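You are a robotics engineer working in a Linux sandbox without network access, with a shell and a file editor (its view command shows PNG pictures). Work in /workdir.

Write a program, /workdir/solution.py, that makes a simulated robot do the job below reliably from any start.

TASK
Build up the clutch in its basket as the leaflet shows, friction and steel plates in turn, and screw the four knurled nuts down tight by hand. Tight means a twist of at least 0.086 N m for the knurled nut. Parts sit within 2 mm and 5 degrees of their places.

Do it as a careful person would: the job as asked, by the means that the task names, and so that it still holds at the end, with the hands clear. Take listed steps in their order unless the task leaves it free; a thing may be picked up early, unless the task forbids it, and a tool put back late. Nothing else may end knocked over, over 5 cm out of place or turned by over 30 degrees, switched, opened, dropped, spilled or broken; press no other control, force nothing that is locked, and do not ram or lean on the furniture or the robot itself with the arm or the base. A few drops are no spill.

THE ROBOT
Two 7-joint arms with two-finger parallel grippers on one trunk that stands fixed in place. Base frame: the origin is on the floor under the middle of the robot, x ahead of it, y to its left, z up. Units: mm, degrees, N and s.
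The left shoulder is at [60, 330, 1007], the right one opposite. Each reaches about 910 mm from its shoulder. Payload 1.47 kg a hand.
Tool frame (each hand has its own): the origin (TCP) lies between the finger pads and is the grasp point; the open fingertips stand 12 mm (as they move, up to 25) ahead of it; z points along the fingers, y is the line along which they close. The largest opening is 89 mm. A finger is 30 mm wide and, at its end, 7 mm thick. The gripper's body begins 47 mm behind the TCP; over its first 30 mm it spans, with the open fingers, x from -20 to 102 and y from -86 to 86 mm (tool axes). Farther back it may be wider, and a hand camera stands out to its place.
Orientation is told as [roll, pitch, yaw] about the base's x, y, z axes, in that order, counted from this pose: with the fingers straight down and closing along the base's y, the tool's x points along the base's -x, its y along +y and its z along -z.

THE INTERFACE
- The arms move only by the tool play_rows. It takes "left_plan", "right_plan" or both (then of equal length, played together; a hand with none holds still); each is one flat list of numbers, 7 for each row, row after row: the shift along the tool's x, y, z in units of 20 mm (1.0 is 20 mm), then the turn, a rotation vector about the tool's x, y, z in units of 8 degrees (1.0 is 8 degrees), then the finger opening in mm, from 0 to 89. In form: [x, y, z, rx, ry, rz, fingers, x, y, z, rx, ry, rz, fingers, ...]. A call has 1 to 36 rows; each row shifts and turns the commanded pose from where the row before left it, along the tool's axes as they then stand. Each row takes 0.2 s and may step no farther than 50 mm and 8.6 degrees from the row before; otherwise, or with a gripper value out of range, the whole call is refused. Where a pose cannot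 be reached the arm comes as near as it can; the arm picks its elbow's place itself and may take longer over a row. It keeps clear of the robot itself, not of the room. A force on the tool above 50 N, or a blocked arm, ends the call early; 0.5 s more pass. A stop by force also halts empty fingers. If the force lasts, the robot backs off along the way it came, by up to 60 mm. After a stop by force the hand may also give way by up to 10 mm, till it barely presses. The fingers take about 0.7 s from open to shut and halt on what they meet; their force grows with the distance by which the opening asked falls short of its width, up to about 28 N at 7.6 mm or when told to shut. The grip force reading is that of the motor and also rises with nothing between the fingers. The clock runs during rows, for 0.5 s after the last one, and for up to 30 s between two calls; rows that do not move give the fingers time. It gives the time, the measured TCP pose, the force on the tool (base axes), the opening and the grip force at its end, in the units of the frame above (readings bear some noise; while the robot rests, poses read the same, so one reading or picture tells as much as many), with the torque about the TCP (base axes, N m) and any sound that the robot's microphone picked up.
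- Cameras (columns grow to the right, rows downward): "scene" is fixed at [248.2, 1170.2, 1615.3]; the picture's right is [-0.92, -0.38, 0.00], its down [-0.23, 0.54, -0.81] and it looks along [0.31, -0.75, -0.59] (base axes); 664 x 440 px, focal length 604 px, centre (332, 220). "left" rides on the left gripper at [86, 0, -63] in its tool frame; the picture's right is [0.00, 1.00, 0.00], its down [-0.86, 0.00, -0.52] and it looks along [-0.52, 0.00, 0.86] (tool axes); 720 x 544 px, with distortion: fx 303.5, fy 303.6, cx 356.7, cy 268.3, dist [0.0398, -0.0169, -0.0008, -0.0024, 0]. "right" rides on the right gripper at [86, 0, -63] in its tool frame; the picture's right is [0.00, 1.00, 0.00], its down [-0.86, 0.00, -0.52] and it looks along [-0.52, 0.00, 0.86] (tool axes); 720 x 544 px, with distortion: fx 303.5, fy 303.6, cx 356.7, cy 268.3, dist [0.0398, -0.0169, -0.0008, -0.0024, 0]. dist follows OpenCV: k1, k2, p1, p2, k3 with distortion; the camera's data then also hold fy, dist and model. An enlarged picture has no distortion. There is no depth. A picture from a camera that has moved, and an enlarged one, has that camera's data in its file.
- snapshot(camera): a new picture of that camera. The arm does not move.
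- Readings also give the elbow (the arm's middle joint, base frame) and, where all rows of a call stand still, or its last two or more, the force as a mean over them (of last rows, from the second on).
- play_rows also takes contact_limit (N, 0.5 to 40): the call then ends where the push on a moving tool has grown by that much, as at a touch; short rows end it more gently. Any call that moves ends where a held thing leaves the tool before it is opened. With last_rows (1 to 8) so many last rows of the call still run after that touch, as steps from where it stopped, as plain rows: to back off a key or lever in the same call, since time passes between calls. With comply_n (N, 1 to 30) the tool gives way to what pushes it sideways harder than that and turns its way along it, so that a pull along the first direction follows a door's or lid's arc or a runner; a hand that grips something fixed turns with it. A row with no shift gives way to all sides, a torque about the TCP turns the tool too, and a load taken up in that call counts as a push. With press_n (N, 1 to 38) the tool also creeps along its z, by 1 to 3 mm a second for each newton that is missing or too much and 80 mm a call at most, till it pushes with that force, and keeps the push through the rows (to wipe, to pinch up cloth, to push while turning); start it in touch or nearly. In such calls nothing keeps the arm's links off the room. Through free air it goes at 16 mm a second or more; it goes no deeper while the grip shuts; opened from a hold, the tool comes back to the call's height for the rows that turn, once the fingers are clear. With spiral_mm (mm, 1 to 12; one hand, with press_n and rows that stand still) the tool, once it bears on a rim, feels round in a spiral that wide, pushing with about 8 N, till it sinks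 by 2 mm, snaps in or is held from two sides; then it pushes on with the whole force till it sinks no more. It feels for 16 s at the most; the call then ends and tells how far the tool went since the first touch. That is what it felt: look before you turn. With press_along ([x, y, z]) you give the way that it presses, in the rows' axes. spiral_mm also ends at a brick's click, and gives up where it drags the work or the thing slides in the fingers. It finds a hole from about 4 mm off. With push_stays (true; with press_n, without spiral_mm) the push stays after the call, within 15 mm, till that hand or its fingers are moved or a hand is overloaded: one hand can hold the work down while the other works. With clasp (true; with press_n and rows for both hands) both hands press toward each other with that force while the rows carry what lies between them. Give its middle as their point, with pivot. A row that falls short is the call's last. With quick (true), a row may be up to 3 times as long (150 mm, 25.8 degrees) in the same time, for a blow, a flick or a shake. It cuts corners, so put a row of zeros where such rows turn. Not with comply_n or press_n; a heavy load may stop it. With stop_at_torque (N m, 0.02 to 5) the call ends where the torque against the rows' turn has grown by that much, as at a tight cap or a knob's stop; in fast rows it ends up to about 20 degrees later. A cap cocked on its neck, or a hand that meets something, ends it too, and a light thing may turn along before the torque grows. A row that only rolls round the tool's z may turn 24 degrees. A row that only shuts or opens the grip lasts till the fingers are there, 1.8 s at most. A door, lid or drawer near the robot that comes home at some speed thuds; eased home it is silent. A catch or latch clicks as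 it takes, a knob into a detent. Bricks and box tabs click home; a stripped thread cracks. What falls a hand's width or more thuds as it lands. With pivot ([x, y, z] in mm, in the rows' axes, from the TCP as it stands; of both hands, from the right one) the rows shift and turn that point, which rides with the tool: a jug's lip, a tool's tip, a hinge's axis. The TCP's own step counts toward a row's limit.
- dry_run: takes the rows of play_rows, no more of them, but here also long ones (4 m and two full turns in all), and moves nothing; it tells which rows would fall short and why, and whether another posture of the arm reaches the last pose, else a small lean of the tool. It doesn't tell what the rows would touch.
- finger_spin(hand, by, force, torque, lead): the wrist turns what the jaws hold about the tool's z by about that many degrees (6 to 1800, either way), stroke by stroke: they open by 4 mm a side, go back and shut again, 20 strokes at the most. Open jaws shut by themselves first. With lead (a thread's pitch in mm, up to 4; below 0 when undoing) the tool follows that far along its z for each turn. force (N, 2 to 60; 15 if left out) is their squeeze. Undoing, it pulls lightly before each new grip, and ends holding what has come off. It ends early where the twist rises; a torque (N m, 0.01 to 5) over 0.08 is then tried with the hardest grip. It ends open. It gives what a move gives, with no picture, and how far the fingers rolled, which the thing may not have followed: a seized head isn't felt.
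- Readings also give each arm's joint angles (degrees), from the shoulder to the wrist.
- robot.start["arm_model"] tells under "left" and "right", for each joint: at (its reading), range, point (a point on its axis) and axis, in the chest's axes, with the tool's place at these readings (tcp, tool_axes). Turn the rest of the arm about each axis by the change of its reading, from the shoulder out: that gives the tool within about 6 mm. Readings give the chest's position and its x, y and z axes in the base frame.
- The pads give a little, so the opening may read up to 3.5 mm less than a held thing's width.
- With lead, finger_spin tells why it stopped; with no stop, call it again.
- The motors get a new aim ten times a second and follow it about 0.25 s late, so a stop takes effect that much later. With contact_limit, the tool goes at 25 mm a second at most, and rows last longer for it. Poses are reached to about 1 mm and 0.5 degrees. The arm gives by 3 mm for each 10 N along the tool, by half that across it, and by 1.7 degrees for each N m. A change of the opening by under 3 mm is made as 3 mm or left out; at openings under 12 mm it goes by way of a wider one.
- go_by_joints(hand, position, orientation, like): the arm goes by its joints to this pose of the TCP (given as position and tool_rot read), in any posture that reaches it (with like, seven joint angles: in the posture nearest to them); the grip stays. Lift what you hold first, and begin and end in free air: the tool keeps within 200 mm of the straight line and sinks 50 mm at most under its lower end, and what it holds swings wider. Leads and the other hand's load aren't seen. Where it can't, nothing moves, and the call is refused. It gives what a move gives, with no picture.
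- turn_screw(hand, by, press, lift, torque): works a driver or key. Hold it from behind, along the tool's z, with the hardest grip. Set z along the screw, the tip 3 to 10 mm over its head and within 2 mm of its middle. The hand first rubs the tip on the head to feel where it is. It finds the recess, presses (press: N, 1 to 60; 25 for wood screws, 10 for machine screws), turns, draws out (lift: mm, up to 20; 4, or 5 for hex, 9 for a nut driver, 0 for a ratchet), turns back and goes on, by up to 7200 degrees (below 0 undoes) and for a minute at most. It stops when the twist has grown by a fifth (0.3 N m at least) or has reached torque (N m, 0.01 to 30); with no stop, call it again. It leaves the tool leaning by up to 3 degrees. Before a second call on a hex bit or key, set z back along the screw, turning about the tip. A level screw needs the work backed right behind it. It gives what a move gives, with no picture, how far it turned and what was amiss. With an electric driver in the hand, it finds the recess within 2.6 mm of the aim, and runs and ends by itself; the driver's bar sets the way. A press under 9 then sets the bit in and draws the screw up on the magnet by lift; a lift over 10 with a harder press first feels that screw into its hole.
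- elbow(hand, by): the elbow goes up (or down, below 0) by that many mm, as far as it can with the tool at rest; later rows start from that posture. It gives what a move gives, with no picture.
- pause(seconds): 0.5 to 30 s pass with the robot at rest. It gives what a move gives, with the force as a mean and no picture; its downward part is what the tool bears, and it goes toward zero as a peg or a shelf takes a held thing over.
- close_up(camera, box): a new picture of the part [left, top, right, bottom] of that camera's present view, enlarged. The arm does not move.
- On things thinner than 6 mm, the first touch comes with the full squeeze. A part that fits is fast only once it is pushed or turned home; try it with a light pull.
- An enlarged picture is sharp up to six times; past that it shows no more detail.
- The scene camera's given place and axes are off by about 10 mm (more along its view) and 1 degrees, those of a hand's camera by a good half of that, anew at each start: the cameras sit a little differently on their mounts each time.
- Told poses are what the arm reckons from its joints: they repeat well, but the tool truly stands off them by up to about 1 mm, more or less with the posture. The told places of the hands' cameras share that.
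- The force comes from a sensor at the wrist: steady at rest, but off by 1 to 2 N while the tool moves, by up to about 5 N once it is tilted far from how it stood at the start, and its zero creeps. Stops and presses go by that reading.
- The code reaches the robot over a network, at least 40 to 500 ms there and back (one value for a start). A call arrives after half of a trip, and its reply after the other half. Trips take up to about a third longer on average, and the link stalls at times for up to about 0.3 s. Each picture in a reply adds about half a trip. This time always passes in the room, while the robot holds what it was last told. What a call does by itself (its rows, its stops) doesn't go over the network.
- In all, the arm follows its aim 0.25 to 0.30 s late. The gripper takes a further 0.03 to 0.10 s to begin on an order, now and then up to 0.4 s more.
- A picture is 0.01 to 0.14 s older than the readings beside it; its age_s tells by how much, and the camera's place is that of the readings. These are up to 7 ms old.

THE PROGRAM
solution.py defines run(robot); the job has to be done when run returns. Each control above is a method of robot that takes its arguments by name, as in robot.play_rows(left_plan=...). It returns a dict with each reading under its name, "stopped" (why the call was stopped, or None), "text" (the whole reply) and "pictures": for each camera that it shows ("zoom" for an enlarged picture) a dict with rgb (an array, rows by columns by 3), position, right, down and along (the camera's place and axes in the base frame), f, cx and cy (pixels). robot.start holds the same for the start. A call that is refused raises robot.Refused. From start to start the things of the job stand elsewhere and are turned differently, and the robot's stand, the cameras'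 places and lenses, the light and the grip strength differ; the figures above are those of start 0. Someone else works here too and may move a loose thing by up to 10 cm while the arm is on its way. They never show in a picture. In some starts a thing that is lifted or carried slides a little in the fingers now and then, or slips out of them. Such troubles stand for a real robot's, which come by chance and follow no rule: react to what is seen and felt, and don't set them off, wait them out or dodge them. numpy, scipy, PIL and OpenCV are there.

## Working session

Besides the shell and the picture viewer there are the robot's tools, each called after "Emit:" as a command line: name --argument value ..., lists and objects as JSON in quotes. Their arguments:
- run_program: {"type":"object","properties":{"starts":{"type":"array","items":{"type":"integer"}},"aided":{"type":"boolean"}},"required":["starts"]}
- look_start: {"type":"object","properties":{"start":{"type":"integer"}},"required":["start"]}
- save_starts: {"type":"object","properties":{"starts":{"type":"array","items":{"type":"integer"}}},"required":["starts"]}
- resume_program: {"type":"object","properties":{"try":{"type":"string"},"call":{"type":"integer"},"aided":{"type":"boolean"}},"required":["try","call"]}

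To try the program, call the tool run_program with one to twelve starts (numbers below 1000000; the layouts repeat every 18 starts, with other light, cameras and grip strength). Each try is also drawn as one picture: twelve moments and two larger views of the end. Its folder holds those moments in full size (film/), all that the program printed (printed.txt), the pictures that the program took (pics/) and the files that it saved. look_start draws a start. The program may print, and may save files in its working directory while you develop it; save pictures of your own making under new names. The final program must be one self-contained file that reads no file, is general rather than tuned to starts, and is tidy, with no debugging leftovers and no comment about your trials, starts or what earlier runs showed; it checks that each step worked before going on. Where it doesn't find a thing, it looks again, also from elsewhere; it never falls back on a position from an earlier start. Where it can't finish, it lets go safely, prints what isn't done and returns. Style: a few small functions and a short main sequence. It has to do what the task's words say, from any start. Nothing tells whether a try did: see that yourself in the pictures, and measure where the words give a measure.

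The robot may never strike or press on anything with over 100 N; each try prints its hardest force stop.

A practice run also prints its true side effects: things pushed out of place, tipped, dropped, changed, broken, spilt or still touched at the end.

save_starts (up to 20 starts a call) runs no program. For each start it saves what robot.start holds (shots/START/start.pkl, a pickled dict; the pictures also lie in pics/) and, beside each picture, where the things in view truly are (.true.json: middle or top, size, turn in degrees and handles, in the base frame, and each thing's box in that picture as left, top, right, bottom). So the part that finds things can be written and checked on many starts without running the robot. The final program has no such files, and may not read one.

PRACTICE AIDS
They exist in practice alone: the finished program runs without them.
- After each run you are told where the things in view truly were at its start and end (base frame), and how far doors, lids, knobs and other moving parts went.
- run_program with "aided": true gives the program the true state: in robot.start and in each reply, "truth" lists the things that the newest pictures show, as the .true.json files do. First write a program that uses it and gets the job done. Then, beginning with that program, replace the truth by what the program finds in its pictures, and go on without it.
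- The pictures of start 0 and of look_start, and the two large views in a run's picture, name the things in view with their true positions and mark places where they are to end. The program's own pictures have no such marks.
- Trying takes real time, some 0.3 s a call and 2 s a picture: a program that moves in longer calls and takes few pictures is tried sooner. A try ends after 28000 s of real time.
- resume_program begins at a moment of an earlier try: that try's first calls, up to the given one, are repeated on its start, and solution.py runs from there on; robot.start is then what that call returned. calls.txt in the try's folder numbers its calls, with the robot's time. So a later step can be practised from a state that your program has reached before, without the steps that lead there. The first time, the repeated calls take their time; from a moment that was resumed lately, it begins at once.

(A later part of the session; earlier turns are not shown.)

```bash
cd /workdir && cat src/d_job.py
```

```text
# ---------------------------------------------------------------- finding the parts

PLATES = (FRICTION, STEEL, FRICTION, STEEL, FRICTION, STEEL, FRICTION)
LOOSE = (HUB, FRICTION, STEEL, PRESSURE, SPRING, NUT, LIFTER)
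EYE, CARRY, CLEAR = 235, 112, 66    # above the bench: the camera for a look, a load, and all loose things
STATIONS = (('right', 690, -170), ('left', 690, 430), ('left', 715, 130))


class Work:
    """The arms and what is known of the bench."""

    def __init__(self, robot):
        self.left, self.right = Arm(robot, 'left'), Arm(robot, 'right')
        self.bench = 740.      # a first guess at its height; measured along with the cameras
        self.basket = self.hub = None
        self.loose = {}        # for each kind of part, where such parts were last seen
        self.vacated = {}      # for each kind, where the left hand first took one, and its heading there
        self.busy = None       # the arm that is over the bench
        self.taken = None      # the part that it holds, and the tool's pose for putting it back

    def use(self, arm):
        """Send the other arm out of the way."""
        if self.busy not in (None, arm):
            self.busy.stand_by()
        self.busy = arm
        return arm

    def look_down(self, arm, point, size, heading=0., lean=15., height=EYE, opening=None):
        """A picture from straight above the point."""
        tool = hand_pose((*point[:2], self.bench + height), heading, lean) @ shift(*-CAMERA[:3, 3])
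        self.use(arm).travel(tool, self.bench + CARRY, opening=opening, rest=3)
        return arm.look(point, size)

    def overview(self, station):
        side, x, y = station
        middle = shift(x, y, self.bench)
        return self.look_down(getattr(self, side), middle[:3, 3], 420, height=340, opening=89), middle


def calibrate(work, station, part):
    """Find how the hand's camera sits, from views of one plate.  Tells the plate's height."""
    arm = getattr(work, station[0])
    for _ in range(3):
        view, middle = work.overview(station)
        plates = spot(view, part, raised(middle, part.rest), 200)
        if not plates:
            station = station[0], station[1] - 40, station[2] + 60 * arm.sign
            continue
        plate = min(plates, key=lambda pose: norm(pose[:3, 3] - arm.shoulder))
        views, poses = [], []
        for heading, lean, height, aside in ((0, 15, 200, 0), (-45, 15, 90, 0), (-45, 0, 130, -30), (0, 0, 90, 0),
                                             (45, 0, 130, 30), (45, 18, 90, 0), (0, 18, 90, -30)):
            arm.go(hand_pose(plate[:3, 3] + (0, aside, height), heading, lean), rest=3)
            view = arm.look(plate[:3, 3], 170)
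            for pose in spot(view, part, plate, 30)[:1]:
                views.append(view)
                poses.append(pose)
        if len(views) >= 6:
            mount, plate, score = find_mount(views, poses, part)
            if score > .7:
                arm.mount = mount
                return plate[2, 3]
    raise Trouble(f'the {arm.side} camera could not be set up on a {part.name}')


def survey(work, attempt, missed=None):
    """Look over the whole bench, from other places with each attempt, and note where the parts lie."""
    seen, patches = {part: [] for part in (BASKET, *LOOSE)}, []
    for side, x, y in STATIONS:
        dx, dy = ((0, 0), (30, 40), (-50, -40))[attempt % 3]
        view, middle = work.overview((side, x + dx, y + dy))
        for part, poses in seen.items():
            spread = LEVEL if part.radius > 30 else RESTING
            note(poses, spot(view, part, raised(middle, part.rest), 220, spread, .5))
        if missed in FALLEN:
            patches += [raised(pose, missed.rest - BOARD) for pose in view.patches(missed, raised(middle, BOARD), 220)]
    if work.basket is None:
        if not seen[BASKET]:
            return
        work.basket = seen[BASKET][0]
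    work.loose = {part: [pose for pose in seen[part] if apart(pose, work.basket) > 50] for part in LOOSE}
    work.loose[STEEL] = [pose for pose in work.loose[STEEL] if all(apart(pose, hub) > 12 for hub in seen[HUB])]
    small = work.loose[SPRING] + work.loose[NUT]
    work.loose[LIFTER] = [pose for pose in work.loose[LIFTER] if sum(12 < apart(pose, p) < 70 for p in small) > 3]
    if patches:
        note(work.loose[missed], [pose for pose in patches if 70 < apart(pose, work.basket) < 260 + 40 * attempt])


def note(places, poses):
    for pose in poses:
        if all(apart(pose, other) > 12 for other in places):
            places.append(pose)


def frame_size(part):
    return 170 if part.radius > 30 else 60


def posture_of(work, view, part, guess):
    """How a small part near the guess rests: the model that matches best, and its pose; None if none does."""
    on_bench, on_board = (shift(*guess[:2, 3], work.bench + height) for height in (0, BOARD))
    upright = [(part, guess)] + [(part, on_bench)] * (part is not LIFTER)
    best, sight = .5, None
    for model, near in upright + list(product(FALLEN[part], (on_bench, on_board))):
        for start, flip in product(spot(view, model, near, 18, RESTING)[:1], (0, 180)):
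            pose, score = fit(view, model, start @ shift(rz=flip), RESTING)
            score += .1 * (model is part or part is SPRING)    # a spring's coils break its outline
            score -= .1 * (view.has_colour(WOOD, pose) == (near[2, 3] < work.bench + 1))
            if score > best:
                best, sight = score, (model, pose)
    return sight


def look_at(work, part, guess):
    """A close look for the part near the guess.  Tells its model, its pose and the view; else None."""
    far = not work.left.reaches(hand_pose(guess[:3, 3], work.left.bearing(guess), 8, TIP))
    if far and part in FALLEN and apart(guess, work.basket) > 50:
        return None
    arm = work.right if far and guess[1, 3] < 0 else work.left
    view = work.look_down(arm, guess[:3, 3], frame_size(part), opening=min(44, part.width + 8))
    if part in FALLEN:
        sight = posture_of(work, view, part, guess)
        return sight and (*sight, view)
    poses = spot(view, part, guess, 15) or spot(view, part, guess, 15, FREE)
    return (part, poses[0], view) if poses else None


def find(work, part):
    """A loose part's pose and the view of it.  One that has fallen over is first turned up."""
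    for attempt in range(5):
        places, sight = work.loose[part], None
        places.sort(key=lambda pose: (apart(pose, work.basket) > 50, norm(pose[:3, 3] - work.left.shoulder)))
        while places and not sight:
            sight = look_at(work, part, places.pop(0))
        if not sight:
            survey(work, attempt, part)
        elif sight[0] is part:
            return sight[1:]
        else:
            turn_up(work, part, *sight[:2])
    raise Trouble(f'no {part.name} was found')


# ---------------------------------------------------------------- taking and carrying
# A grasp is the tool's pose in the frame of the part that it holds.  The ring plates are held
# from within by spreading the fingers, so that they stay level when let go; all else is pinched.

def free_opening(part):
    return part.width + (-6 if part in PLATES else 6)


def turned_to(heading, part, pose, grasp):
    """The part at this pose or a like one, turned so that the tool is headed as nearly as can be that way."""
    turn = wrap(heading - yaw_of(pose @ grasp))
    return pose @ shift(rz=part.period * round(turn / part.period) if part.period else turn)


def ring_grips(work, arm, part, pose, view):
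    """Tool poses with the fingers inside a plate's ring, where the bench below is clear, the best first."""
    clutter = cv2.GaussianBlur(view.clutter(pose, 45), (0, 0), 2)
    prints = np.array([(x, side * (part.width / 2 + y), 0)
                       for x in (-20, -16, -8, 0, 8, 16, 20) for y in (-4, 0, 4) for side in (1, -1)])
    options = []
    for heading in range(-60, 61, 3):
        turn = heading - yaw_of(pose)
        askew = abs(wrap(turn, part.period)) * (part is STEEL)    # to its teeth, and so later to the studs
        if askew > 9:
            continue
        x, y, _ = np.round(prints @ shift(rz=turn)[:3, :3].T).astype(int).T + 45
        for lean in range(10 if arm is work.left else 4, 25):
            depth = 2 + 15 * np.tan(np.radians(lean))
            tool = pose @ hand_pose(part.middle[:3] / 2, turn, lean, tip(part.width) - depth)
            tool = raised(tool, max(0, work.bench - lowest_tip(tool, part.width - 11)))
            options.append((100 * clutter[y, x].mean() + lean + askew + abs(heading) / 20, tool))
    return [tool for _, tool in sorted(options, key=lambda option: option[0])]


def roomiest(work, pose, tools):
    """The tool poses for a small part, first those that keep the fingers clear of its neighbours."""
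    view, level = work.left.look(pose[:3, 3], 130), shift(*pose[:2, 3], work.bench + BOARD)
    others = [other @ part.middle for part in (SPRING, NUT) for other in spot(view, part, level, 55, RESTING)
              if apart(other, pose) > 8]

    def room(tool):
        return min([12] + [norm(np.maximum(abs(inv(tool) @ other)[:2] - (15, 25.5), 0)) for other in others])

    return sorted(tools, key=lambda tool: -round(room(tool)))


def grips(work, part, pose, view, grasp, heading):
    """The tool poses from which the part may be taken, the best first, and the opening for them."""
    arm = work.busy
    if part in PLATES:
        return ring_grips(work, arm, part, pose, view), part.width - 11
    if arm is work.right:
        return [hand_pose(pose[:3, 3] + (0, 0, 13), 0, lean, TIP) for lean in (8, 12, 16)], 40
    if part.period:
        return [turned_to(arm.bearing(pose), part, pose, grasp) @ grasp], 75 if part is HUB else 36
    headings = heading + np.array(sorted(range(-90, 91, 10), key=abs))
    return roomiest(work, pose, [turned_to(h, part, pose, grasp) @ grasp for h in headings]), part.width + 9


def descend(work, arm, tool, opening=None):
    """Go over all loose things to the tool's pose, feeling the way down.  Tells whether it got there."""
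    clear = CARRY if apart(tool, work.basket) < 100 else CLEAR
    height = max(36, work.bench + clear - lowest_tip(tool, opening or 16))
    arm.travel(raised(tool, height), work.bench + CARRY, opening=opening, rest=3)
    arm.settle(raised(tool, height), 1)
    if arm.lower(height - 3) > 2:
        return False
    arm.go(tool, step=3., rest=0)
    return True


def pick(work, part, pose, tools, opening):
    """Grip the part from the first of these tool poses that is in reach, and lift it.  Tells the grasp."""
    arm = work.busy
    tool = next(filter(arm.reaches, tools), None)
    if tool is None:
        raise Trouble(f'the {part.name} lies out of reach')
    if arm is work.left:
        work.vacated.setdefault(part, (shift(*pose[:3, 3]), yaw_of(tool)))
    if not descend(work, arm, tool, opening):
        raise Trouble(f'the fingers met something above the {part.name}')
    work.taken = part, tool
    if part in PLATES:
        arm.jaws(part.width + 8)
    elif abs(arm.jaws(0) - part.width) > 4:
        raise Trouble(f'the fingers did not close on the {part.name}')
    grasp = inv(pose) @ arm.pose
    arm.go(raised(arm.aim, 20), step=8., rest=0)
    arm.go(raised(arm.aim, work.bench + CARRY - 20 - pose[2, 3]), step=25., rest=0)
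    return grasp


def take(work, part, grasp=None, heading=0.):
    """Bring a part of this kind into the left hand, by way of the right one if need be.  Tells the grasp."""
    for _ in range(3):
        pose, view = find(work, part)
        held = pick(work, part, pose, *grips(work, part, pose, view, grasp, heading))
        if work.busy is work.left:
            return held
        hand_over(work, part, held)
    raise Trouble(f'the {part.name} does not come within reach of the left hand')


def in_hand(arm, part, grasp):
    """The grasp as the camera sees it now."""
    guess = arm.pose @ inv(grasp)
    if part in PLATES or abs(arm.read('gripper_width') - part.width) < 4:
        view = arm.look(guess @ part.middle, 150 if part.period else 50)
        if part.period:
            starts, spread = [guess] + likely_poses(view, part, guess, 12)[:1], FREE
        else:
            starts, spread = [arm.pose @ shift(y=y) @ inv(grasp) for y in (0, 1.2, -1.2)], (.1, 2, 3, .5, 1, .01)
        fits = [fit(view, part, raised(start, up), spread) for start in starts for up in (0, 2, -2)]
        pose, score = max(fits, key=lambda result: result[1])
        if score > .35:
            aside = between(arm.pose, pose)[1]    # fingers let a thing go midway between them
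            return inv(pose) @ arm.pose @ shift(y=aside)
    raise Trouble(f'the {part.name} is no longer held as it was taken')


def carry(work, arm, part, grasp, goal, height):
    """Hold the part that high over its goal, wherever it now sits in the fingers.  Tells the grasp."""
    arm.travel(raised(goal @ grasp, work.bench + CARRY - goal[2, 3]), 0, step=30.)
    seen = in_hand(arm, part, grasp)
    for _ in range(3):
        grasp = seen
        arm.settle(raised(goal @ grasp, height), .8 if part in PLATES else .5)
        seen = in_hand(arm, part, grasp)
        slid = between(inv(grasp), inv(seen))
        if norm(slid[:3]) < 1.5 and norm(slid[3:]) < 3:
            return grasp
    raise Trouble(f'the {part.name} keeps sliding in the fingers')


def feed(arm, depth, limit=4.):
    """Lower what is held by about the depth.  Where it catches on the way, try a little to each side."""
    goal = raised(arm.aim, -depth)
    short = arm.lower(depth, limit)
    for x, y in ((0, 0), (.9, 0), (-.9, 0), (0, .9), (0, -.9), (1, 1), (-1, -1), (1, -1), (-1, 1)):
        if short > 5:
            arm.settle(shift(x, y, short + 1.5) @ goal, .4)
            short = arm.lower(arm.aim[2, 3] - goal[2, 3], limit)
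    if short > 5:
        raise Trouble('the part does not go in')


def let_go(work, opening):
    """Free what is held and draw the fingers up, with a feel for anything that comes along."""
    arm = work.busy
    arm.jaws(opening)
    work.taken = None
    if arm.play(arm.rows(raised(arm.aim, 12), step=4., rest=0), contact_limit=8):
        raise Trouble('the fingers caught on something')


def hand_over(work, part, grasp):
    """Lay what the right hand holds on a vacated place of the rack, for the left hand."""
    if STEEL not in work.vacated:
        raise Trouble(f'there is no place to hand the {part.name} over')
    arm, (place, heading) = work.right, work.vacated[STEEL]
    goal = place @ shift(rz=wrap(heading - yaw_of(grasp)))
    carry(work, arm, part, grasp, goal, 20)
    arm.lower(17.5 if part in PLATES else 20, 3)
    let_go(work, 36 if part in PLATES else free_opening(part))
    work.loose[part].append(goal)


def put_back(work):
    """Lay down whatever the hand may still hold at the place where it was taken."""
    if work.taken:
        (part, tool), arm = work.taken, work.busy
        with suppress(Trouble):
            if tool is not None and (part in PLATES or arm.read('gripper_width') > 4):
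                descend(work, arm, tool)
        with suppress(Trouble):
            let_go(work, free_opening(part))


def lay_out(work, part, model, pose):
    """Move a fallen part to the hub's vacated place, with its top to the left.  Tells its model and pose there."""
    arm, (place, _) = work.left, work.vacated[HUB]
    tools = [arm.within_reach(pose @ hand_pose((x, 0, 0), turn, 0, TIP)) for x in (0, -7, 7) for turn in (0, 180)]
    tools = [raised(tool, pose[2, 3] + 2 - lowest_tip(tool, 24)) for tool in tools]
    grasp = pick(work, model, pose, roomiest(work, pose, tools), model.width + 8)
    arm.go(hand_pose(place[:3, 3] + (0, 0, CARRY), 0, 0, TIP), rest=0)
    if not descend(work, arm, place @ shift(z=.5, rz=75) @ grasp):
        raise Trouble(f'there is no room to lay the {model.name} out')
    let_go(work, free_opening(model))
    sight = look_at(work, part, place)
    if not sight or sight[0] is part:
        raise Trouble(f'the {model.name} does not lie as it was put')
    return sight[0], turned_to(75, *sight[:2], np.eye(4))


def turn_up(work, part, model, pose):
    """Give a fallen part most of a quarter turn toward upright and let it rock the rest of the way.

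    The lifter cannot stand on its stem, so it is hung in a spring."""
    arm, (place, _) = work.left, work.vacated[HUB]
    model, pose = lay_out(work, part, model, pose)
    drop = 2
    if part is LIFTER and model.period:
        place, drop = raised(find(work, SPRING)[0], 8), 7
    grasp = inv(model.posture) @ pick(work, model, pose, [pose @ hand_pose((6, 0, 3.6), 0, -10, TIP)], part.width + 8)
    tilt = max(0, tilt_of(model.posture) - 80)
    goal = shift(*place[:3, 3], rz=arm.bearing(place)) @ shift(z=drop + 8 * np.sin(np.radians(tilt)), ry=tilt)
    above = raised(goal @ grasp @ shift(y=inv(grasp)[1, 3]), 50)
    arm.go(hand_pose((*place[:2, 3], work.bench + CARRY), arm.bearing(place), 0, TIP), rest=0)
    arm.travel(above, work.bench + CARRY, rest=3)
    arm.settle(above, .7)
    feed(arm, 50, 3)
    let_go(work, free_opening(part))
    arm.untwist()
    work.loose[part].append(place)


# ---------------------------------------------------------------- building up the clutch

def stud_tops(work):
    """Crosswise, a far one first."""
    tops = [work.hub @ shift(rz=angle) @ shift(25, 0, STUD_TOP) for angle in (45, 135, 225, 315)]
    far = int(np.argmax([norm(top[:3, 3] - work.left.shoulder) for top in tops]))
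    return [shift(*tops[(far + k) % 4][:3, 3]) for k in (0, 2, 1, 3)]


def look_in(work, part, guess, spread, heading=None):
    """The part's pose in the clutch, from above; None if it is seen from no side."""
    heading = work.left.bearing(guess) if heading is None else heading
    for turn in (0, 25, -25):
        view = work.look_down(work.left, (guess @ part.middle)[:3], frame_size(part) - 20, heading + turn)
        heights = (0, 12, 24, 36) if turn and part in (HUB, PRESSURE) else (0,)    # it may be stuck on the way
        poses = spot(view, part, guess, 5, spread, .5 if part is LIFTER else .35, heights)
        if poses:
            return poses[0]
    if part in (FRICTION, STEEL_RIM) and view.has_colour(part, guess):
        return raised(guess, 5)    # it is there, but lies askew
    return None


def install(work, part, seat, put, play):
    """Put a part in until it is seen to lie at its seat's height, within the play.  Tells its pose."""
    def seen():
        model = STEEL_RIM if part is STEEL else part
        pose = look_in(work, model, seat, FREE if model.period else LEVEL)
        return pose, pose is not None and abs(pose[2, 3] - seat[2, 3]) < play and tilt_of(pose) < 2.5

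    for attempt in range(5):
        try:
            put(work, part, seat)
        except Trouble as trouble:
            print(f'Trying again: {trouble}.')
            put_back(work)
            work.busy.untwist()
            survey(work, attempt, part)
        pose, seated = seen()
        for twist in (2, 5, 12, 20):
            if pose is not None and not seated and part in PLATES:
                rub_down(work, seat, twist)
                pose, seated = seen()
        if seated:
            return pose
        if pose is not None:
            if part in PLATES and pose[2, 3] < work.hub[2, 3] + SPLINES + 4:
                break
            work.loose[part].append(pose)
    raise Trouble(f'the {part.name} could not be seated')


def put_hub(work, part, seat):
    arm = work.left
    grasp = take(work, part, hand_pose((0, 0, 46), 45, 12, 7))
    carry(work, arm, part, grasp, turned_to(arm.bearing(seat), part, seat, grasp), RIM + 5)
    feed(arm, RIM + 8, 6)
    let_go(work, 66)


def put_plate(work, part, seat):
    """Lower a plate into the basket's mouth, in line with the slots or splines, and let it sink in."""
    arm = work.left
    grasp = take(work, part)
    carry(work, arm, part, grasp, turned_to(0, part, seat, grasp), work.hub[2, 3] + RIM + 12 - seat[2, 3])
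    arm.lower(lowest_tip(arm.aim, free_opening(part)) - work.hub[2, 3] - SPLINES - 1.5)
    let_go(work, free_opening(part))


def rub_down(work, seat, twist):
    """Press on a plate that hangs, with a fingertip on each side of the hub, and rub it round until it drops."""
    arm = work.left
    tool = hand_pose(work.hub[:3, 3] + (2, 0, RIM + 12), yaw_of(work.basket), 9, tip(83))
    arm.travel(tool, work.bench + CARRY, opening=83, step=15., rest=3)
    arm.lower(lowest_tip(arm.aim, 83) - seat[2, 3])
    turns = np.arange(24) * np.pi / 4
    ring = [shift(1.5 * np.cos(a), 1.5 * np.sin(a)) @ arm.aim @ shift(rz=twist * np.sin(a / 3)) for a in turns]
    arm.play([(pose, 83) for pose in [arm.aim] * 4 + ring + [arm.aim] * 2], press_n=6)
    let_go(work, 83)


def put_lifter(work, part, seat):
    """The pads hold it near their front edge, so that their backings pass behind the studs."""
    arm = work.left
    heading = arm.bearing(seat) + wrap(yaw_of(work.hub) + 45 - arm.bearing(seat), 90)
    grasp = take(work, part, hand_pose((0, 0, 21), 0, 8, TIP) @ shift(-10.5), heading)
    carry(work, arm, part, grasp, turned_to(heading, part, seat, grasp), 40)
    feed(arm, 42)
    let_go(work, 21)


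def put_pressure_plate(work, part, seat):
    arm, height = work.left, work.hub[2, 3] + STUD_TOP + 5 - seat[2, 3]
    grasp = take(work, part, hand_pose((0, 0, 13), 45, 8, TIP) @ shift(-11))
    carry(work, arm, part, grasp, turned_to(arm.bearing(seat), part, seat, grasp), height)
    feed(arm, height)
    let_go(work, 29)


def put_spring(work, part, seat):
    arm, heading = work.left, work.left.bearing(seat)
    grasp = take(work, part, hand_pose((0, 0, 15), 0, 16, TIP), heading)
    carry(work, arm, part, grasp, turned_to(heading, part, seat, grasp), work.hub[2, 3] + STUD_TOP + 5 - seat[2, 3])
    feed(arm, lowest_tip(arm.aim) - work.hub[2, 3] - KNOB - 2.5, 3)
    let_go(work, 21)


def find_stud(work, top, heading=None):
    pose = look_in(work, STUD, top, RESTING, heading)
    if pose is None:
        raise Trouble('a stud is not where it should be')
    return shift(*pose[:3, 3])


def fit_hub(work):
    basket = look_in(work, BASKET, work.basket, LEVEL, -45)
    if basket is None:
        raise Trouble('the basket is not where it was seen')
    work.basket = basket
    hub = install(work, HUB, basket, put_hub, 3)
    work.hub = shift(*hub[:3, 3], rz=yaw_of(hub))


def fit_plate(work, part, height):
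    seat = shift(*work.hub[:3, 3], rz=yaw_of(work.basket if part is FRICTION else work.hub))
    install(work, part, raised(seat, height), put_plate, 1.6)


def fit_lifter(work):
    install(work, LIFTER, raised(work.hub, 6), put_lifter, 7)


def fit_pressure_plate(work):
    install(work, PRESSURE, raised(work.hub, 22.5), put_pressure_plate, 2)


def fit_spring(work, top):
    install(work, SPRING, raised(find_stud(work, top), 27.5 - STUD_TOP), put_spring, 7)


# ---------------------------------------------------------------- the nuts

PITCH, THREAD = 1., 5.     # mm a turn, and how far a nut is screwed down
SUNK = 7.5                 # how far a tight nut's underside lies below the stud's top
TIGHT = .086               # N m


class Wrench:
    """The left hand at one stud.  It turns about the upright through a point between its fingertips."""

    def __init__(self, arm, top):
        self.arm, self.point, self.lowest = arm, None, None
        for lean, sweep in product(range(4, 25, 2), (119, 102, 85)):
            headings = arm.bearing(top) + np.arange(sweep / 2, -sweep / 2 - 1, -8.5)
            if all(arm.reaches(hand_pose(raised(top, 12)[:3, 3], heading, lean, TIP)) for heading in headings):
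                self.lean, self.sweep, self.headings = lean, sweep, headings
                return
        raise Trouble('a stud is out of reach')

    def next_stroke(self):
        """The poses of a clockwise stroke that follows the thread down."""
        heights = np.maximum(self.point[2] + (self.headings - self.headings[0]) * PITCH / 360, self.lowest)
        self.point[2] = heights[-1]
        return [hand_pose((*self.point[:2], z), h, self.lean, TIP) for h, z in zip(self.headings, heights)]

    def play(self, steps):
        if self.arm.play(steps):
            raise Trouble('the hand was stopped while turning a nut')

    def new_grip(self, stroke):
        return [(pose, 22) for pose in [self.arm.aim] * 2 + stroke[-2::-1]] + [(stroke[0], 0)] * 3

    def spin(self, held=False):
        stroke = self.next_stroke()
        self.play(([] if held else self.new_grip(stroke)) + [(pose, 0) for pose in stroke[1:] + stroke[-1:]])

    def torque(self):
        lever = (self.arm.read('position') - self.point) / 1000
        return (self.arm.read('moment') + np.cross(lever, self.arm.read('force')))[2]

    def twist(self):
        """A stroke in short steps.  Tells the greatest torque in it, over that with the fingers open."""
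        stroke, felt = self.next_stroke(), []
        self.play(self.new_grip(stroke))
        for first in range(1, len(stroke), 2):
            self.play([(pose, 0) for pose in stroke[first:first + 2]])
            felt.append(self.torque())
        self.arm.jaws(22)
        return max(felt) - self.torque()

    def tighten(self, turns, wanted):
        """Turn until so many strokes have met the twist of a tight nut.  Tells whether any has."""
        tight = 0
        for _ in range(int(turns * 360 / self.sweep)):
            tight += self.twist() > TIGHT
            if tight == wanted:
                break
        return tight > 0


def put_nut(work, part, seat):
    """Set a nut on its stud and screw it down."""
    arm, top = work.left, raised(seat, SUNK)
    wrench = Wrench(arm, top)
    grasp = take(work, part, hand_pose((0, 0, 6.5), 0, wrench.lean, TIP), wrench.headings[0])
    carry(work, arm, part, grasp, turned_to(wrench.headings[0], part, top, grasp), 4)
    if arm.lower(11, 3) < 1:
        raise Trouble('the nut did not meet its stud')
    work.taken = part, None
    wrench.point = (arm.aim @ shift(z=TIP))[:3, 3]
    wrench.lowest = wrench.point[2] - THREAD - .5
    wrench.spin(held=True)
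    wrench.point[:2] = top[:2, 3]
    for _ in range(int((THREAD / PITCH - .8) * 360 / wrench.sweep)):
        wrench.spin()
    wrench.tighten(3, 3)
    let_go(work, 22)


def fit_nut(work, top):
    install(work, NUT, raised(find_stud(work, top), -SUNK), put_nut, 12)


def retighten(work, top):
    arm, wrench = work.left, Wrench(work.left, top)
    nut = look_in(work, NUT, raised(top, -SUNK), RESTING)
    if nut is None:
        raise Trouble('a nut is not on its stud')
    wrench.point = nut[:3, 3] + (0, 0, 6.5)
    wrench.lowest = wrench.point[2]
    above = hand_pose(wrench.point + (0, 0, 18), wrench.headings[-1], wrench.lean, TIP)
    arm.travel(above, work.bench + CARRY, opening=22, rest=3)
    arm.settle(above)
    if arm.lower(18) > 3:
        raise Trouble('the fingers met something beside a nut')
    tight = wrench.tighten(6, 1)
    let_go(work, 22)
    if not tight:
        raise Trouble('a nut does not come tight')


# ---------------------------------------------------------------- the job

def prepare(work):
    work.right.unfold()
    work.left.unfold()
    work.bench = calibrate(work, STATIONS[1], FRICTION) - RAILS
    calibrate(work, STATIONS[0], STEEL)
    for attempt in range(3):
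        survey(work, attempt)
        if work.basket is not None:
            return
    raise Trouble('the basket was not found')


def steps(work):
    """The leaflet's steps in their order, each with its name."""
    yield 'finding the parts', prepare, ()
    yield 'the hub', fit_hub, ()
    height = 4.4
    for number, part in enumerate(PLATES, 1):
        yield f'plate {number} ({part.name})', fit_plate, (part, height)
        height += part.edges[:, 2].max()
    yield 'the lifter', fit_lifter, ()
    yield 'the pressure plate', fit_pressure_plate, ()
    for name, step in (('spring', fit_spring), ('nut', fit_nut), ('final tightening', retighten)):
        for number, top in enumerate(stud_tops(work), 1):
            yield f'{name} {number}', step, (top,)


def run(robot):
    work = Work(robot)
    for name, step, arguments in steps(work):
        try:
            step(work, *arguments)
        except (Trouble, robot.Refused) as trouble:
            print(f'Not done: {name} and all after it, because {trouble}.')
            break
    with suppress(Trouble, robot.Refused):
        put_back(work)
        work.busy.stand_by()
```

```bash
cd /workdir && cat src/a_geo.py src/c_arm.py; cat dev/debug.py dev/build.py
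```

```text
"""Build up a motorcycle clutch in its basket and screw its four knurled nuts down.

The parts are found by fitting models of their edges to the hand cameras' pictures.
Poses are 4x4 matrices in the base frame, in mm and degrees.  A part's origin is the
middle of its underside.
"""
from contextlib import suppress
from dataclasses import dataclass, replace
from itertools import product

import cv2
import numpy as np
from numpy.linalg import inv, norm
from scipy.ndimage import maximum_filter
from scipy.optimize import least_squares
from scipy.spatial.transform import Rotation


class Trouble(Exception):
    """A step did not work."""


# ---------------------------------------------------------------- poses

def shift(x=0., y=0., z=0., rx=0., ry=0., rz=0.):
    """The pose with this place and rotation vector."""
    pose = np.eye(4)
    pose[:3, :3] = Rotation.from_rotvec([rx, ry, rz], degrees=True).as_matrix()
    pose[:3, 3] = x, y, z
    return pose


def between(a, b):
    """The six numbers of the shift that leads from pose a to pose b."""
    step = inv(a) @ b
    return np.r_[step[:3, 3], Rotation.from_matrix(step[:3, :3]).as_rotvec(degrees=True)]


def raised(pose, height):
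    return shift(z=height) @ pose


def yaw_of(pose):
    return np.degrees(np.arctan2(pose[1, 0], pose[0, 0]))


def tilt_of(pose):
    return np.degrees(np.arccos(np.clip(pose[2, 2], -1, 1)))


def apart(a, b):
    """The level distance between two poses."""
    return norm(a[:2, 3] - b[:2, 3])


def wrap(angle, period=360.):
    return (angle + period / 2) % period - period / 2


def hand_pose(point, heading, lean, ahead=0.):
    """Fingers down and leaning toward the heading, with the point that far ahead of the TCP."""
    return shift(*point, rz=heading) @ shift(ry=-lean) @ shift(rx=180) @ shift(z=-ahead)


# ---------------------------------------------------------------- the parts' edges
# An edge model has one row for each sample: a point and the edge's direction there.

def arc(radius, z, count, start=0, end=360, x=0):
    a = np.radians(start + (np.arange(count) + .5) * (end - start) / count)
    return np.c_[x + radius * np.cos(a), radius * np.sin(a), z + 0 * a, -np.sin(a), np.cos(a), 0 * a]


def line(p, q, count):
    way = np.subtract(q, p)
    return np.c_[p + np.outer((np.arange(count) + .5) / count, way), np.tile(way / norm(way), (count, 1))]


def tooth(root, tip, half, z, count):
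    return np.vstack([line((tip, -.85 * half, z), (tip, .85 * half, z), count + 1)]
                     + [line((root, y, z), (tip, y, z), count) for y in (half, -half)])


def placed(edges, pose):
    return np.c_[edges[:, :3] @ pose[:3, :3].T + pose[:3, 3], edges[:, 3:] @ pose[:3, :3].T]


def around(count, *edges, start=0):
    return np.vstack([placed(np.vstack(edges), shift(rz=start + 360 * i / count)) for i in range(count)])


def sides(radius, start, end):
    """The outline of a cylinder round z that lies with its -x side up."""
    return np.vstack([line((0, y, start), (0, y, end), int(end - start)) for y in (radius, -radius)])


def drum(radius, start, end):
    """Its outline and the upper halves of its ends."""
    return np.vstack([sides(radius, start, end)] + [arc(radius, z, int(2 * radius), 110, 250) for z in (start, end)])


@dataclass(eq=False)
class Part:
    name: str
    edges: np.ndarray
    period: float       # the turn after which it looks the same; 0 if it is round
    colour: tuple       # ranges of hue and saturation
    face: tuple         # radius and height of a ring on it that has this colour
    rest: float         # how high above the bench it is laid out
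    width: float = 0    # the fingers' opening when they meet it
    posture: np.ndarray = None    # of a fallen part: the upright part's pose in its frame

    @property
    def radius(self):
        return norm(self.edges[:, :2], axis=1).max()

    @property
    def middle(self):
        return np.r_[0, 0, self.edges[:, 2].mean(), 1]

    def fallen(self, posture, period, *edges):
        """The part upside down, or on its side with its top toward x and the origin under its thickest stretch."""
        return replace(self, name=f'fallen {self.name}', edges=placed(np.vstack(edges), posture),
                       period=period, face=(5, 12), posture=posture)


ANY, GREY, DARK = (0, 360, 0, 1), (0, 360, 0, .3), (0, 360, 0, .28)
BROWN, BRASS, GREEN, BLUE = (3, 34, .17, .8), (28, 70, .15, 1), (65, 170, .13, 1), (195, 250, .3, 1)
RAILS, BOARD = 9, 18                  # the tops of the plates' racks and of the small parts' board
SPLINES, RIM, KNOB, STUD_TOP = 21.4, 30, 43.5, 58    # heights in the clutch, from the basket's floor

BASKET = Part('basket', np.vstack([
    around(8, arc(54.1, RIM, 8, 11, 34), arc(56.9, RIM, 8, 11, 34), arc(52.6, 28, 8, 11, 34),
           *[line((52.8, y, z), (55.8, y, z), 4) for y, z in ((9, RIM), (-9, RIM), (7.5, 28), (-7.5, 28))]),
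    arc(3.15, 20.2, 20), around(4, arc(7, 20.2, 5, 20, 70), tooth(7.2, 9.5, .9, 20.2, 3))]), 90, GREY, (25, 0), 37)
HUB = Part('hub', np.vstack([
    arc(51, 3.3, 100), arc(32.05, 21.4, 80), arc(12.9, 21, 40),
    around(12, arc(35.6, 21.4, 4, 7, 23), tooth(36, 39.55, 1.25, 21.4, 2)),
    around(4, arc(1.9, STUD_TOP, 12, x=25.1), start=45)]), 90, GREY, (34, 21.4), 0, 56)
FRICTION = Part('friction plate', around(
    8, arc(40.6, 3, 12, 0, 45), arc(51.55, 3, 8, 9, 36), tooth(52, 57.55, 6.35, 3, 4)), 45, BROWN, (46, 3), RAILS, 63)
STEEL = Part('steel plate', around(
    12, arc(50.9, 2, 10, 0, 30), arc(40, 2, 3, -6, 6),
    placed(tooth(39.3, 36.9, 5.25, 2, 3), shift(rz=15))), 30, GREY, (46, 2), RAILS, 55)
STEEL_RIM = Part('steel plate', arc(50.9, 2, 120), 0, GREY, (46, 2), RAILS)   # the hub hides its teeth
PRESSURE = Part('pressure plate', np.vstack([
    arc(50.6, 4.4, 100), arc(11.5, 22, 40), around(4, arc(31.1, 4.4, 6, 11, 30), arc(31.1, 4.4, 6, 60, 79)),
    around(4, arc(4.7, 5, 16, x=25.1), arc(8.5, 5, 20, x=25.1), start=45)]), 90, BLUE, (42, 4.4), RAILS, 25)
# A round part is fitted with its x toward the camera, on which side its lower edges show.
LIFTER = Part('lifter', np.vstack([
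    arc(8, 23.6, 40), arc(8, 16, 12, -55, 55), arc(2.7, 0, 6, -55, 55)]), 0, DARK, (5.5, 25), BOARD - 15.7, 16)
SPRING = Part('spring', np.vstack([
    arc(7.22, 24, 40), arc(5, 24, 28), arc(7.22, 0, 14, -55, 55)]), 0, GREEN, (6.1, 24), BOARD, 14.5)
NUT = Part('nut', np.vstack([
    arc(7.35, 14, 30), arc(7.9, 13.4, 30), arc(3.6, 14, 24), arc(8.45, .2, 14, -55, 55)]),
    0, BRASS, (5.5, 14), BOARD, 16)
STUD = Part('stud', np.vstack([arc(1.9, 0, 16), arc(3, -1.1, 24)]), 0, ANY, (1, 0), 0)
WOOD = Part('board', arc(14, 0, 8), 0, (15, 55, .3, 1), (14, 0), BOARD)    # a spot of it, round a small part
LIFTER_SIDE = np.vstack([sides(8, 16.3, 23.6), sides(2.8, 1, 14), arc(8, 16, 16, 110, 250)])
FALLEN = {
    LIFTER: (LIFTER.fallen(shift(-20, 0, 8, ry=90), 360, LIFTER_SIDE, arc(6.7, 25, 14, 110, 250)),
             LIFTER.fallen(shift(-19, 0, 2.7, ry=72), 360, LIFTER_SIDE, arc(6.7, 25, 16, -70, 70)),
             LIFTER.fallen(shift(z=25, ry=180), 0, arc(8, 16, 40), arc(3, .6, 40))),
    SPRING: (SPRING.fallen(shift(-12, 0, 7.2, ry=90), 180, drum(7.1, 0, 24)),),
    NUT: (NUT.fallen(shift(-7, 0, 8.3, ry=94), 360, drum(8.45, -.1, 2.8), sides(8, 3, 13), arc(7.9, 13.8, 16, 110, 250)),
          NUT.fallen(shift(z=14, ry=180), 0, arc(8.2, 0, 40), arc(4.1, 0, 24)))}


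# ---------------------------------------------------------------- an arm

CAMERA = shift(86, 0, -63) @ shift(ry=-31.2) @ shift(rz=90)   # in the tool's frame


def tip(opening):
    """How far the fingertips, which swing on an arc, stand ahead of the TCP."""
    return np.sqrt(54.7 ** 2 - (opening / 2 - 9) ** 2) - 30.3


TIP = tip(16)


def lowest_tip(tool, opening=16):
    return tool[2, 3] + tip(opening) * tool[2, 2] - 15 * abs(tool[2, 0]) - (opening / 2 + 7) * abs(tool[2, 1])


def straight(start, end, step=40.):
    """Poses on the way from start to end, one for each row."""
    way = between(start, end)
    rows = int(np.ceil(max(1, norm(way[:3]) / step, norm(way[3:]) / 8.52)))
    return [start @ shift(*way * i / rows) for i in range(1, rows + 1)]


class Arm:
    def __init__(self, robot, side):
        self.robot, self.side, self.reading = robot, side, robot.start
        self.sign = 1 if side == 'left' else -1
        self.shoulder = np.add(robot.start['chest position'], (60, 330 * self.sign, 0))
        self.aim, self.opening, self.mount, self.home = self.pose, 89., np.eye(4), None

    def read(self, name):
        return np.array(self.reading[f'{self.side}_{name}'])

    @property
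    def pose(self):
        pose = shift(*self.read('position'))
        pose[:3, :3] = Rotation.from_euler('xyz', self.read('tool_rot'), degrees=True).as_matrix() * [-1, 1, -1]
        return pose

    def bearing(self, pose):
        """The heading from the shoulder to a pose."""
        x, y = pose[:2, 3] - self.shoulder[:2]
        return np.degrees(np.arctan2(y, x))

    def reaches(self, tool):
        """Whether the wrist, 247 mm behind the TCP and 76 mm off its axis, can get there."""
        axis = tool[:3, 2]
        wrist = tool[:3, 3] - 247 * axis - self.shoulder
        aside = wrist - (wrist @ axis) * axis
        return norm(wrist - 76 * aside / norm(aside)) < 640 and abs(yaw_of(tool)) < 115

    def within_reach(self, tool):
        """The pose, leaning away from the shoulder by as much more as it takes to reach it."""
        tips = shift(*(tool @ shift(z=TIP))[:3, 3], rz=self.bearing(tool))
        leaning = [tips @ shift(ry=-more) @ inv(tips) @ tool for more in np.arange(0, 20, .5)]
        return next(filter(self.reaches, leaning), tool)

    def play(self, steps, **options):
        """Go through (pose, opening) steps.  Tells whether they were stopped on the way."""
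        starts = [self.aim] + [pose for pose, _ in steps]
        steps = [(pose, opening) for start, (end, opening) in zip(starts, steps) for pose in straight(start, end, 45)]
        for first in range(0, len(steps), 36):
            plan, aims = [], [self.aim]
            for pose, self.opening in steps[first:first + 36]:
                row = between(aims[-1], pose)
                row = np.r_[row[:3].round(1), row[3:].round(2)]
                plan += [*(row / [20, 20, 20, 8, 8, 8]).tolist(), float(self.opening)]
                aims.append(aims[-1] @ shift(*row))
            self.reading, self.aim = self.robot.play_rows(**{f'{self.side}_plan': plan}, **options), aims[-1]
            if 'press_n' in options:
                self.aim = self.pose
            if self.reading['stopped'] or 'out of reach' in self.reading['text']:
                here = self.pose
                passed = [a @ shift(*between(a, b) * t) for a, b in zip(aims, aims[1:]) for t in np.linspace(0, 1, 11)]
                nearest = min(passed, key=lambda pose: norm(between(pose, here)))
                self.aim = nearest if norm(between(nearest, here)) < 3 else here
                return True
        return False

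    def rows(self, *poses, opening=None, step=40., rest=2):
        way = [self.aim]
        for pose in poses:
            way += straight(way[-1], pose, step)
        return [(pose, self.opening if opening is None else opening) for pose in way[1:] + way[-1:] * rest]

    def go(self, *poses, rest=2, **how):
        """Move through free air.  After a longer rest, the aim is drawn toward where the arm really is."""
        if self.play(self.rows(*map(self.within_reach, poses), rest=rest, **how)):
            raise Trouble(f'the {self.side} arm was stopped on its way')
        if rest > 2:
            self.aim = self.aim @ shift(*.6 * between(self.aim, self.pose))

    def travel(self, pose, floor, **how):
        """Go up to the floor's height if the fingers are lower, across, and then down to the pose."""
        start, end = (raised(p, max(0, floor - lowest_tip(p))) for p in (self.aim, pose))
        self.go(*[p for p, q in ((start, self.aim), (end, pose)) if p[2, 3] > q[2, 3] + .5], pose, **how)

    def settle(self, pose, within=.5):
        """Go to the pose and take out what the arm stands off it."""
        for _ in range(4):
            if norm((self.pose - self.within_reach(pose))[:3, 3] * (1, 1, .5)) > within:
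                self.go(pose, rest=3)

    def lower(self, depth, limit=4.):
        """Go down gently until something is felt.  Tells how far short of the depth it stopped."""
        goal = raised(self.aim, -depth)
        self.play(self.rows(goal, step=5.), contact_limit=limit)
        return self.pose[2, 3] - goal[2, 3]

    def jaws(self, opening):
        self.play(self.rows(opening=opening, rest=3))
        return self.read('gripper_width')

    def look(self, point, size):
        """An enlarged picture round the point, size mm high there."""
        camera = self.pose @ CAMERA @ self.mount
        q = (inv(camera) @ np.r_[point[:3], 1])[:3]
        half = min(152 * size / q[2], 270) * np.array([1.32, 1])
        centre = np.clip((357, 268) + 303.5 * q[:2] / q[2], half, (720, 544) - half)
        box = np.r_[centre - half, centre + half].tolist()
        return View(self.robot.close_up(camera=self.side, box=box)['pictures']['zoom'], self.mount)

    def unfold(self):
        """Turn the hand until its camera is on the far side, and stand by."""
        self.go(hand_pose((520, 320 * self.sign, 1050), -95 * self.sign, 0), rest=0)
        self.stand_by()
        self.home = [self.read(name).tolist() for name in ('position', 'tool_rot', 'joint angles')]

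    def untwist(self):
        """Rise and stand by in the first posture, since the wrist may have turned over."""
        self.play(self.rows(raised(self.aim, max(0, 950 - self.aim[2, 3]))))
        position, orientation, joints = self.home
        self.reading = self.robot.go_by_joints(hand=self.side, position=position, orientation=orientation, like=joints)
        self.aim = self.pose

    def stand_by(self):
        self.travel(hand_pose((520, 370 * self.sign, 1000), 0, 0), 900, rest=0)


# ======================= development instrumentation =======================
import pickle, time, traceback, base64
np.set_printoptions(precision=2, suppress=True, linewidth=200)
LOG = open('log.txt', 'w'); STATE = dict(n=0, clock=0, calls=0, t0=time.time(), robot=None, work=None)
def log(*a): print(f"[{STATE['calls']:4d} {STATE['clock']:6.1f}]", *a, file=LOG, flush=True)
def v6(M):
    return np.r_[M[:3, 3], yaw_of(M), tilt_of(M) if M[2, 2] > 0 else 180 - tilt_of(M)]
class Spy:
    def __init__(s, r): s._r = r; s.start = r.start; s.Refused = r.Refused
    def __getattr__(s, k):
        f = getattr(s._r, k)
        def g(**kw):
            r = f(**kw); STATE['calls'] += 1; STATE['clock'] = r.get('clock', STATE['clock'])
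            if r.get('stopped'): log('   STOP', str(r['stopped'])[:150])
            t = r.get('text', '')
            for line in t.split('\n'):
                if any(w in line.lower() for w in ('sound', 'heard', 'short', 'thud', 'click', 'crack')): log('   TEXT', line[:200])
            return r
        return g
_look = Arm.look
def look(s, point, size):
    v = _look(s, point, size); STATE['n'] += 1; v.n = STATE['n']
    cv2.imwrite(f'v{v.n:03d}.jpg', v.rgb[:, :, ::-1], [cv2.IMWRITE_JPEG_QUALITY, 95])
    pickle.dump(dict(told=v.told, pose=v.pose, focal=v.focal, centre=v.centre, tool=s.pose, width=s.read('gripper_width')), open(f'v{v.n:03d}.pkl', 'wb'))
    STATE['view'] = v
    return v
Arm.look = look
def draw(v, part, poses):
    im = v.rgb[:, :, ::-1].copy()
    for p in poses:
        p = p if part.period else p @ v.facing(p)
        for u in v.pixels(placed(part.edges, p)[:, :3]): cv2.circle(im, tuple(np.clip(u * 16, -1e5, 1e5).astype(int).tolist()), 12, (0, 0, 255), -1, cv2.LINE_AA, 4)
    cv2.imwrite(f'd{v.n:03d}.jpg', im)
_fit = fit
def fit(view, part, guess, spread):
    p, s = _fit(view, part, guess, spread); STATE.setdefault('scores', []).append(round(float(s), 2)); return p, s
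_spot = spot
def spot(view, part, guess, reach, *a, **k):
    if reach != 18: STATE['scores'] = []
    r = _spot(view, part, guess, reach, *a, **k)
    if reach == 55: log(f'  near v{view.n}', part.name, [p[:2, 3].round().astype(int).tolist() for p in r][:6])
    elif reach == 18: pass
    elif reach < 100: draw(view, part, r); log(f'  spot v{view.n}', part.name, [v6(p) for p in r[:2]], 'off', between(guess, r[0])[:3] if r else '', sorted(STATE['scores'])[::-1][:3])
    elif r: log(f'  spot v{view.n}', part.name, [p[:3, 3].round().astype(int).tolist() for p in r])
    return r
TRUE = {'hub': 'clutch hub', 'lifter': 'clutch lifter', 'spring': 'clutch spring', 'nut': 'knurled nut'}
def truth(arm, part, pose):
    if 'truth' not in STATE['robot'].start or not TRUTH: return ''
    t = [t for t in STATE['robot'].snapshot(camera=arm.side).get('truth', []) if t['name'] == TRUE.get(part.name, part.name)]
    if not t: return 'truth none'
    t = min(t, key=lambda t: norm(np.array(t['centre']) - pose[:3, 3]))
    return f"truth {t['centre']} yaw {t['yaw']} tilt {t['tilt']}"
_in_hand = in_hand
def in_hand(arm, part, grasp):
    STATE['scores'] = []
    try:
        g = _in_hand(arm, part, grasp)
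    except Trouble:
        log('  in_hand FAILED', STATE['n'], STATE['scores'], 'w', arm.read('gripper_width'), truth(arm, part, arm.pose)); raise
    p = arm.pose @ inv(g); q = arm.pose @ inv(grasp); draw(STATE['view'], part, [p])
    d = np.r_[(inv(arm.pose) @ p)[:3, 3] - (inv(arm.pose) @ q)[:3, 3], tilt_of(inv(q) @ p), wrap(yaw_of(inv(q) @ p), part.period) if part.period else 0]
    log(f"  in_hand v{STATE['n']}", part.name, v6(p), 'moved(tool)', d, max(STATE['scores']), 'w', arm.read('gripper_width'), truth(arm, part, p))
    return g
def wrap_method(name):
    f = getattr(Arm, name)
    def g(s, *a, **k):
        r = f(s, *a, **k)
        log('  ', s.side[0], name, [round(float(x), 1) for x in a if np.ndim(x) == 0], '->', None if r is None else np.round(r, 1), v6(s.pose), 'err', s.pose[:3, 3] - s.aim[:3, 3], 'F', s.read('force'), 'w', s.read('gripper_width'), s.read('grip_force'))
        return r
    setattr(Arm, name, g)
for _n in ('lower', 'jaws'): wrap_method(_n)
_untwist = Arm.untwist
def untwist(s):
    log('   untwist from', s.read('joint angles'), v6(s.pose)); _untwist(s); log('   untwist to', s.read('joint angles'), v6(s.pose))
Arm.untwist = untwist
_posture_of = posture_of
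def posture_of(work, view, part, guess):
    STATE['scores'] = []
    r = _posture_of(work, view, part, guess); log('  posture', view.n, r and (r[0].name, r[0].posture is not None and round(tilt_of(r[0].posture)), v6(r[1])), sorted(set(STATE['scores']))[::-1][:3])
    if r: draw(view, r[0], [r[1]])
    return r
def wrap_function(name, show):
    f = globals()[name]
    def g(*a, **k):
        r = f(*a, **k); log('  ', name, *show(r, *a)); return r
    globals()[name] = g
wrap_function('find_mount', lambda r, *a: (between(np.eye(4), r[0]), v6(r[1]), round(r[2], 2)))
def nut_truth(arm):
    if 'truth' not in STATE['robot'].start or not TRUTH: return ''
    p = (arm.pose @ shift(z=TIP))[:2, 3]
    return [(t['centre'], t['yaw']) for t in STATE['robot'].snapshot(camera='left').get('truth', []) if t['name'] == 'knurled nut' and norm(np.array(t['centre'][:2]) - p) < 10]
_twist = Wrench.twist
def twist(s):
    r = _twist(s); log('   twist', round(float(r), 3), s.point, 'grip', STATE.get('gf'), nut_truth(s.arm)); return r
Wrench.twist = twist
_spin = Wrench.spin
def spin(s, held=False):
    _spin(s, held); a = s.arm; STATE['gf'] = a.read('grip_force')
    log('   spin', *((s.lean, s.sweep) if held else ()), s.point, round(float(s.torque()), 3), 'F', a.read('force'), 'w', a.read('gripper_width'), 'err', a.pose[:3, 3] - a.aim[:3, 3])
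Wrench.spin = spin
def restore(work):
    d = pickle.loads(base64.b64decode(RESUME)); STATE['calls'] = d['calls']
    for k, v in d['work'].items(): setattr(work, k, v)
    work.loose = {p: d['loose'].get(p.name, []) for p in LOOSE}
    work.vacated = {p: d['vacated'][p.name] for p in LOOSE if p.name in d.get('vacated', {})}
    for a in (work.left, work.right):
        for k, v in d[a.side].items(): setattr(a, k, v)
        if norm(between(a.aim, a.pose)) > 3: a.aim = a.pose; a.opening = float(a.read('gripper_width'))
    work.busy = getattr(work, d['busy'])
    return d
_steps = steps
def steps(work):
    STATE['work'] = work; skip = RESUME is not None
    if skip: d = restore(work)
    for item in _steps(work):
        if skip and item[0] != d['name']: continue
        skip = False
        log('==', item[0], f"real {time.time() - STATE['t0']:.0f}")
        if work.busy:
            pickle.dump(dict(name=item[0], calls=STATE['calls'], work={k: v for k, v in vars(work).items() if k not in ('left', 'right', 'loose', 'busy', 'vacated', 'taken')}, vacated={p.name: v for p, v in work.vacated.items()}, loose={p.name: v for p, v in work.loose.items()}, busy=work.busy.side,
                         **{a.side: dict(aim=a.aim, opening=a.opening, mount=a.mount, home=a.home) for a in (work.left, work.right)}), open('state_' + item[0].split(' (')[0].replace(' ', '_') + '.pkl', 'wb'))
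        if item[0] == STOP: print('stopped before', STOP); return
        yield item
_Trouble_init = Trouble.__init__
def _ti(s, *a): _Trouble_init(s, *a); log('!! TROUBLE', *a)
Trouble.__init__ = _ti
_run = run
def run(robot):
    STATE['robot'] = robot = Spy(robot)
    if RESUME is not None: robot.start = {**robot.start, 'chest position': [0, 0, 1007]}
    try: _run(robot)
    except Exception: log(traceback.format_exc()); print(traceback.format_exc()[-400:])
    log('end', f"real {time.time() - STATE['t0']:.0f}")
import sys,base64,argparse,pickle
p=argparse.ArgumentParser(); p.add_argument('--stop'); p.add_argument('--resume'); p.add_argument('--truth',action='store_true'); p.add_argument('--clean',action='store_true'); p.add_argument('--extra'); a=p.parse_args()
s=''.join(open(f'/workdir/src/{n}.py').read() for n in ('a_geo','b_see','c_arm','d_job'))
if not a.clean:
    r=base64.b64encode(open(a.resume,'rb').read()) if a.resume else None
    if r: print('resume at call',pickle.load(open(a.resume,'rb'))['calls'])
    s+=f'\n\nSTOP={a.stop!r}; TRUTH={a.truth}; RESUME={r!r}\n'+open('/workdir/dev/debug.py').read()
    if a.extra: s+=open(a.extra).read()
compile(s,'solution.py','exec'); open('/workdir/solution.py','w').write(s)
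```

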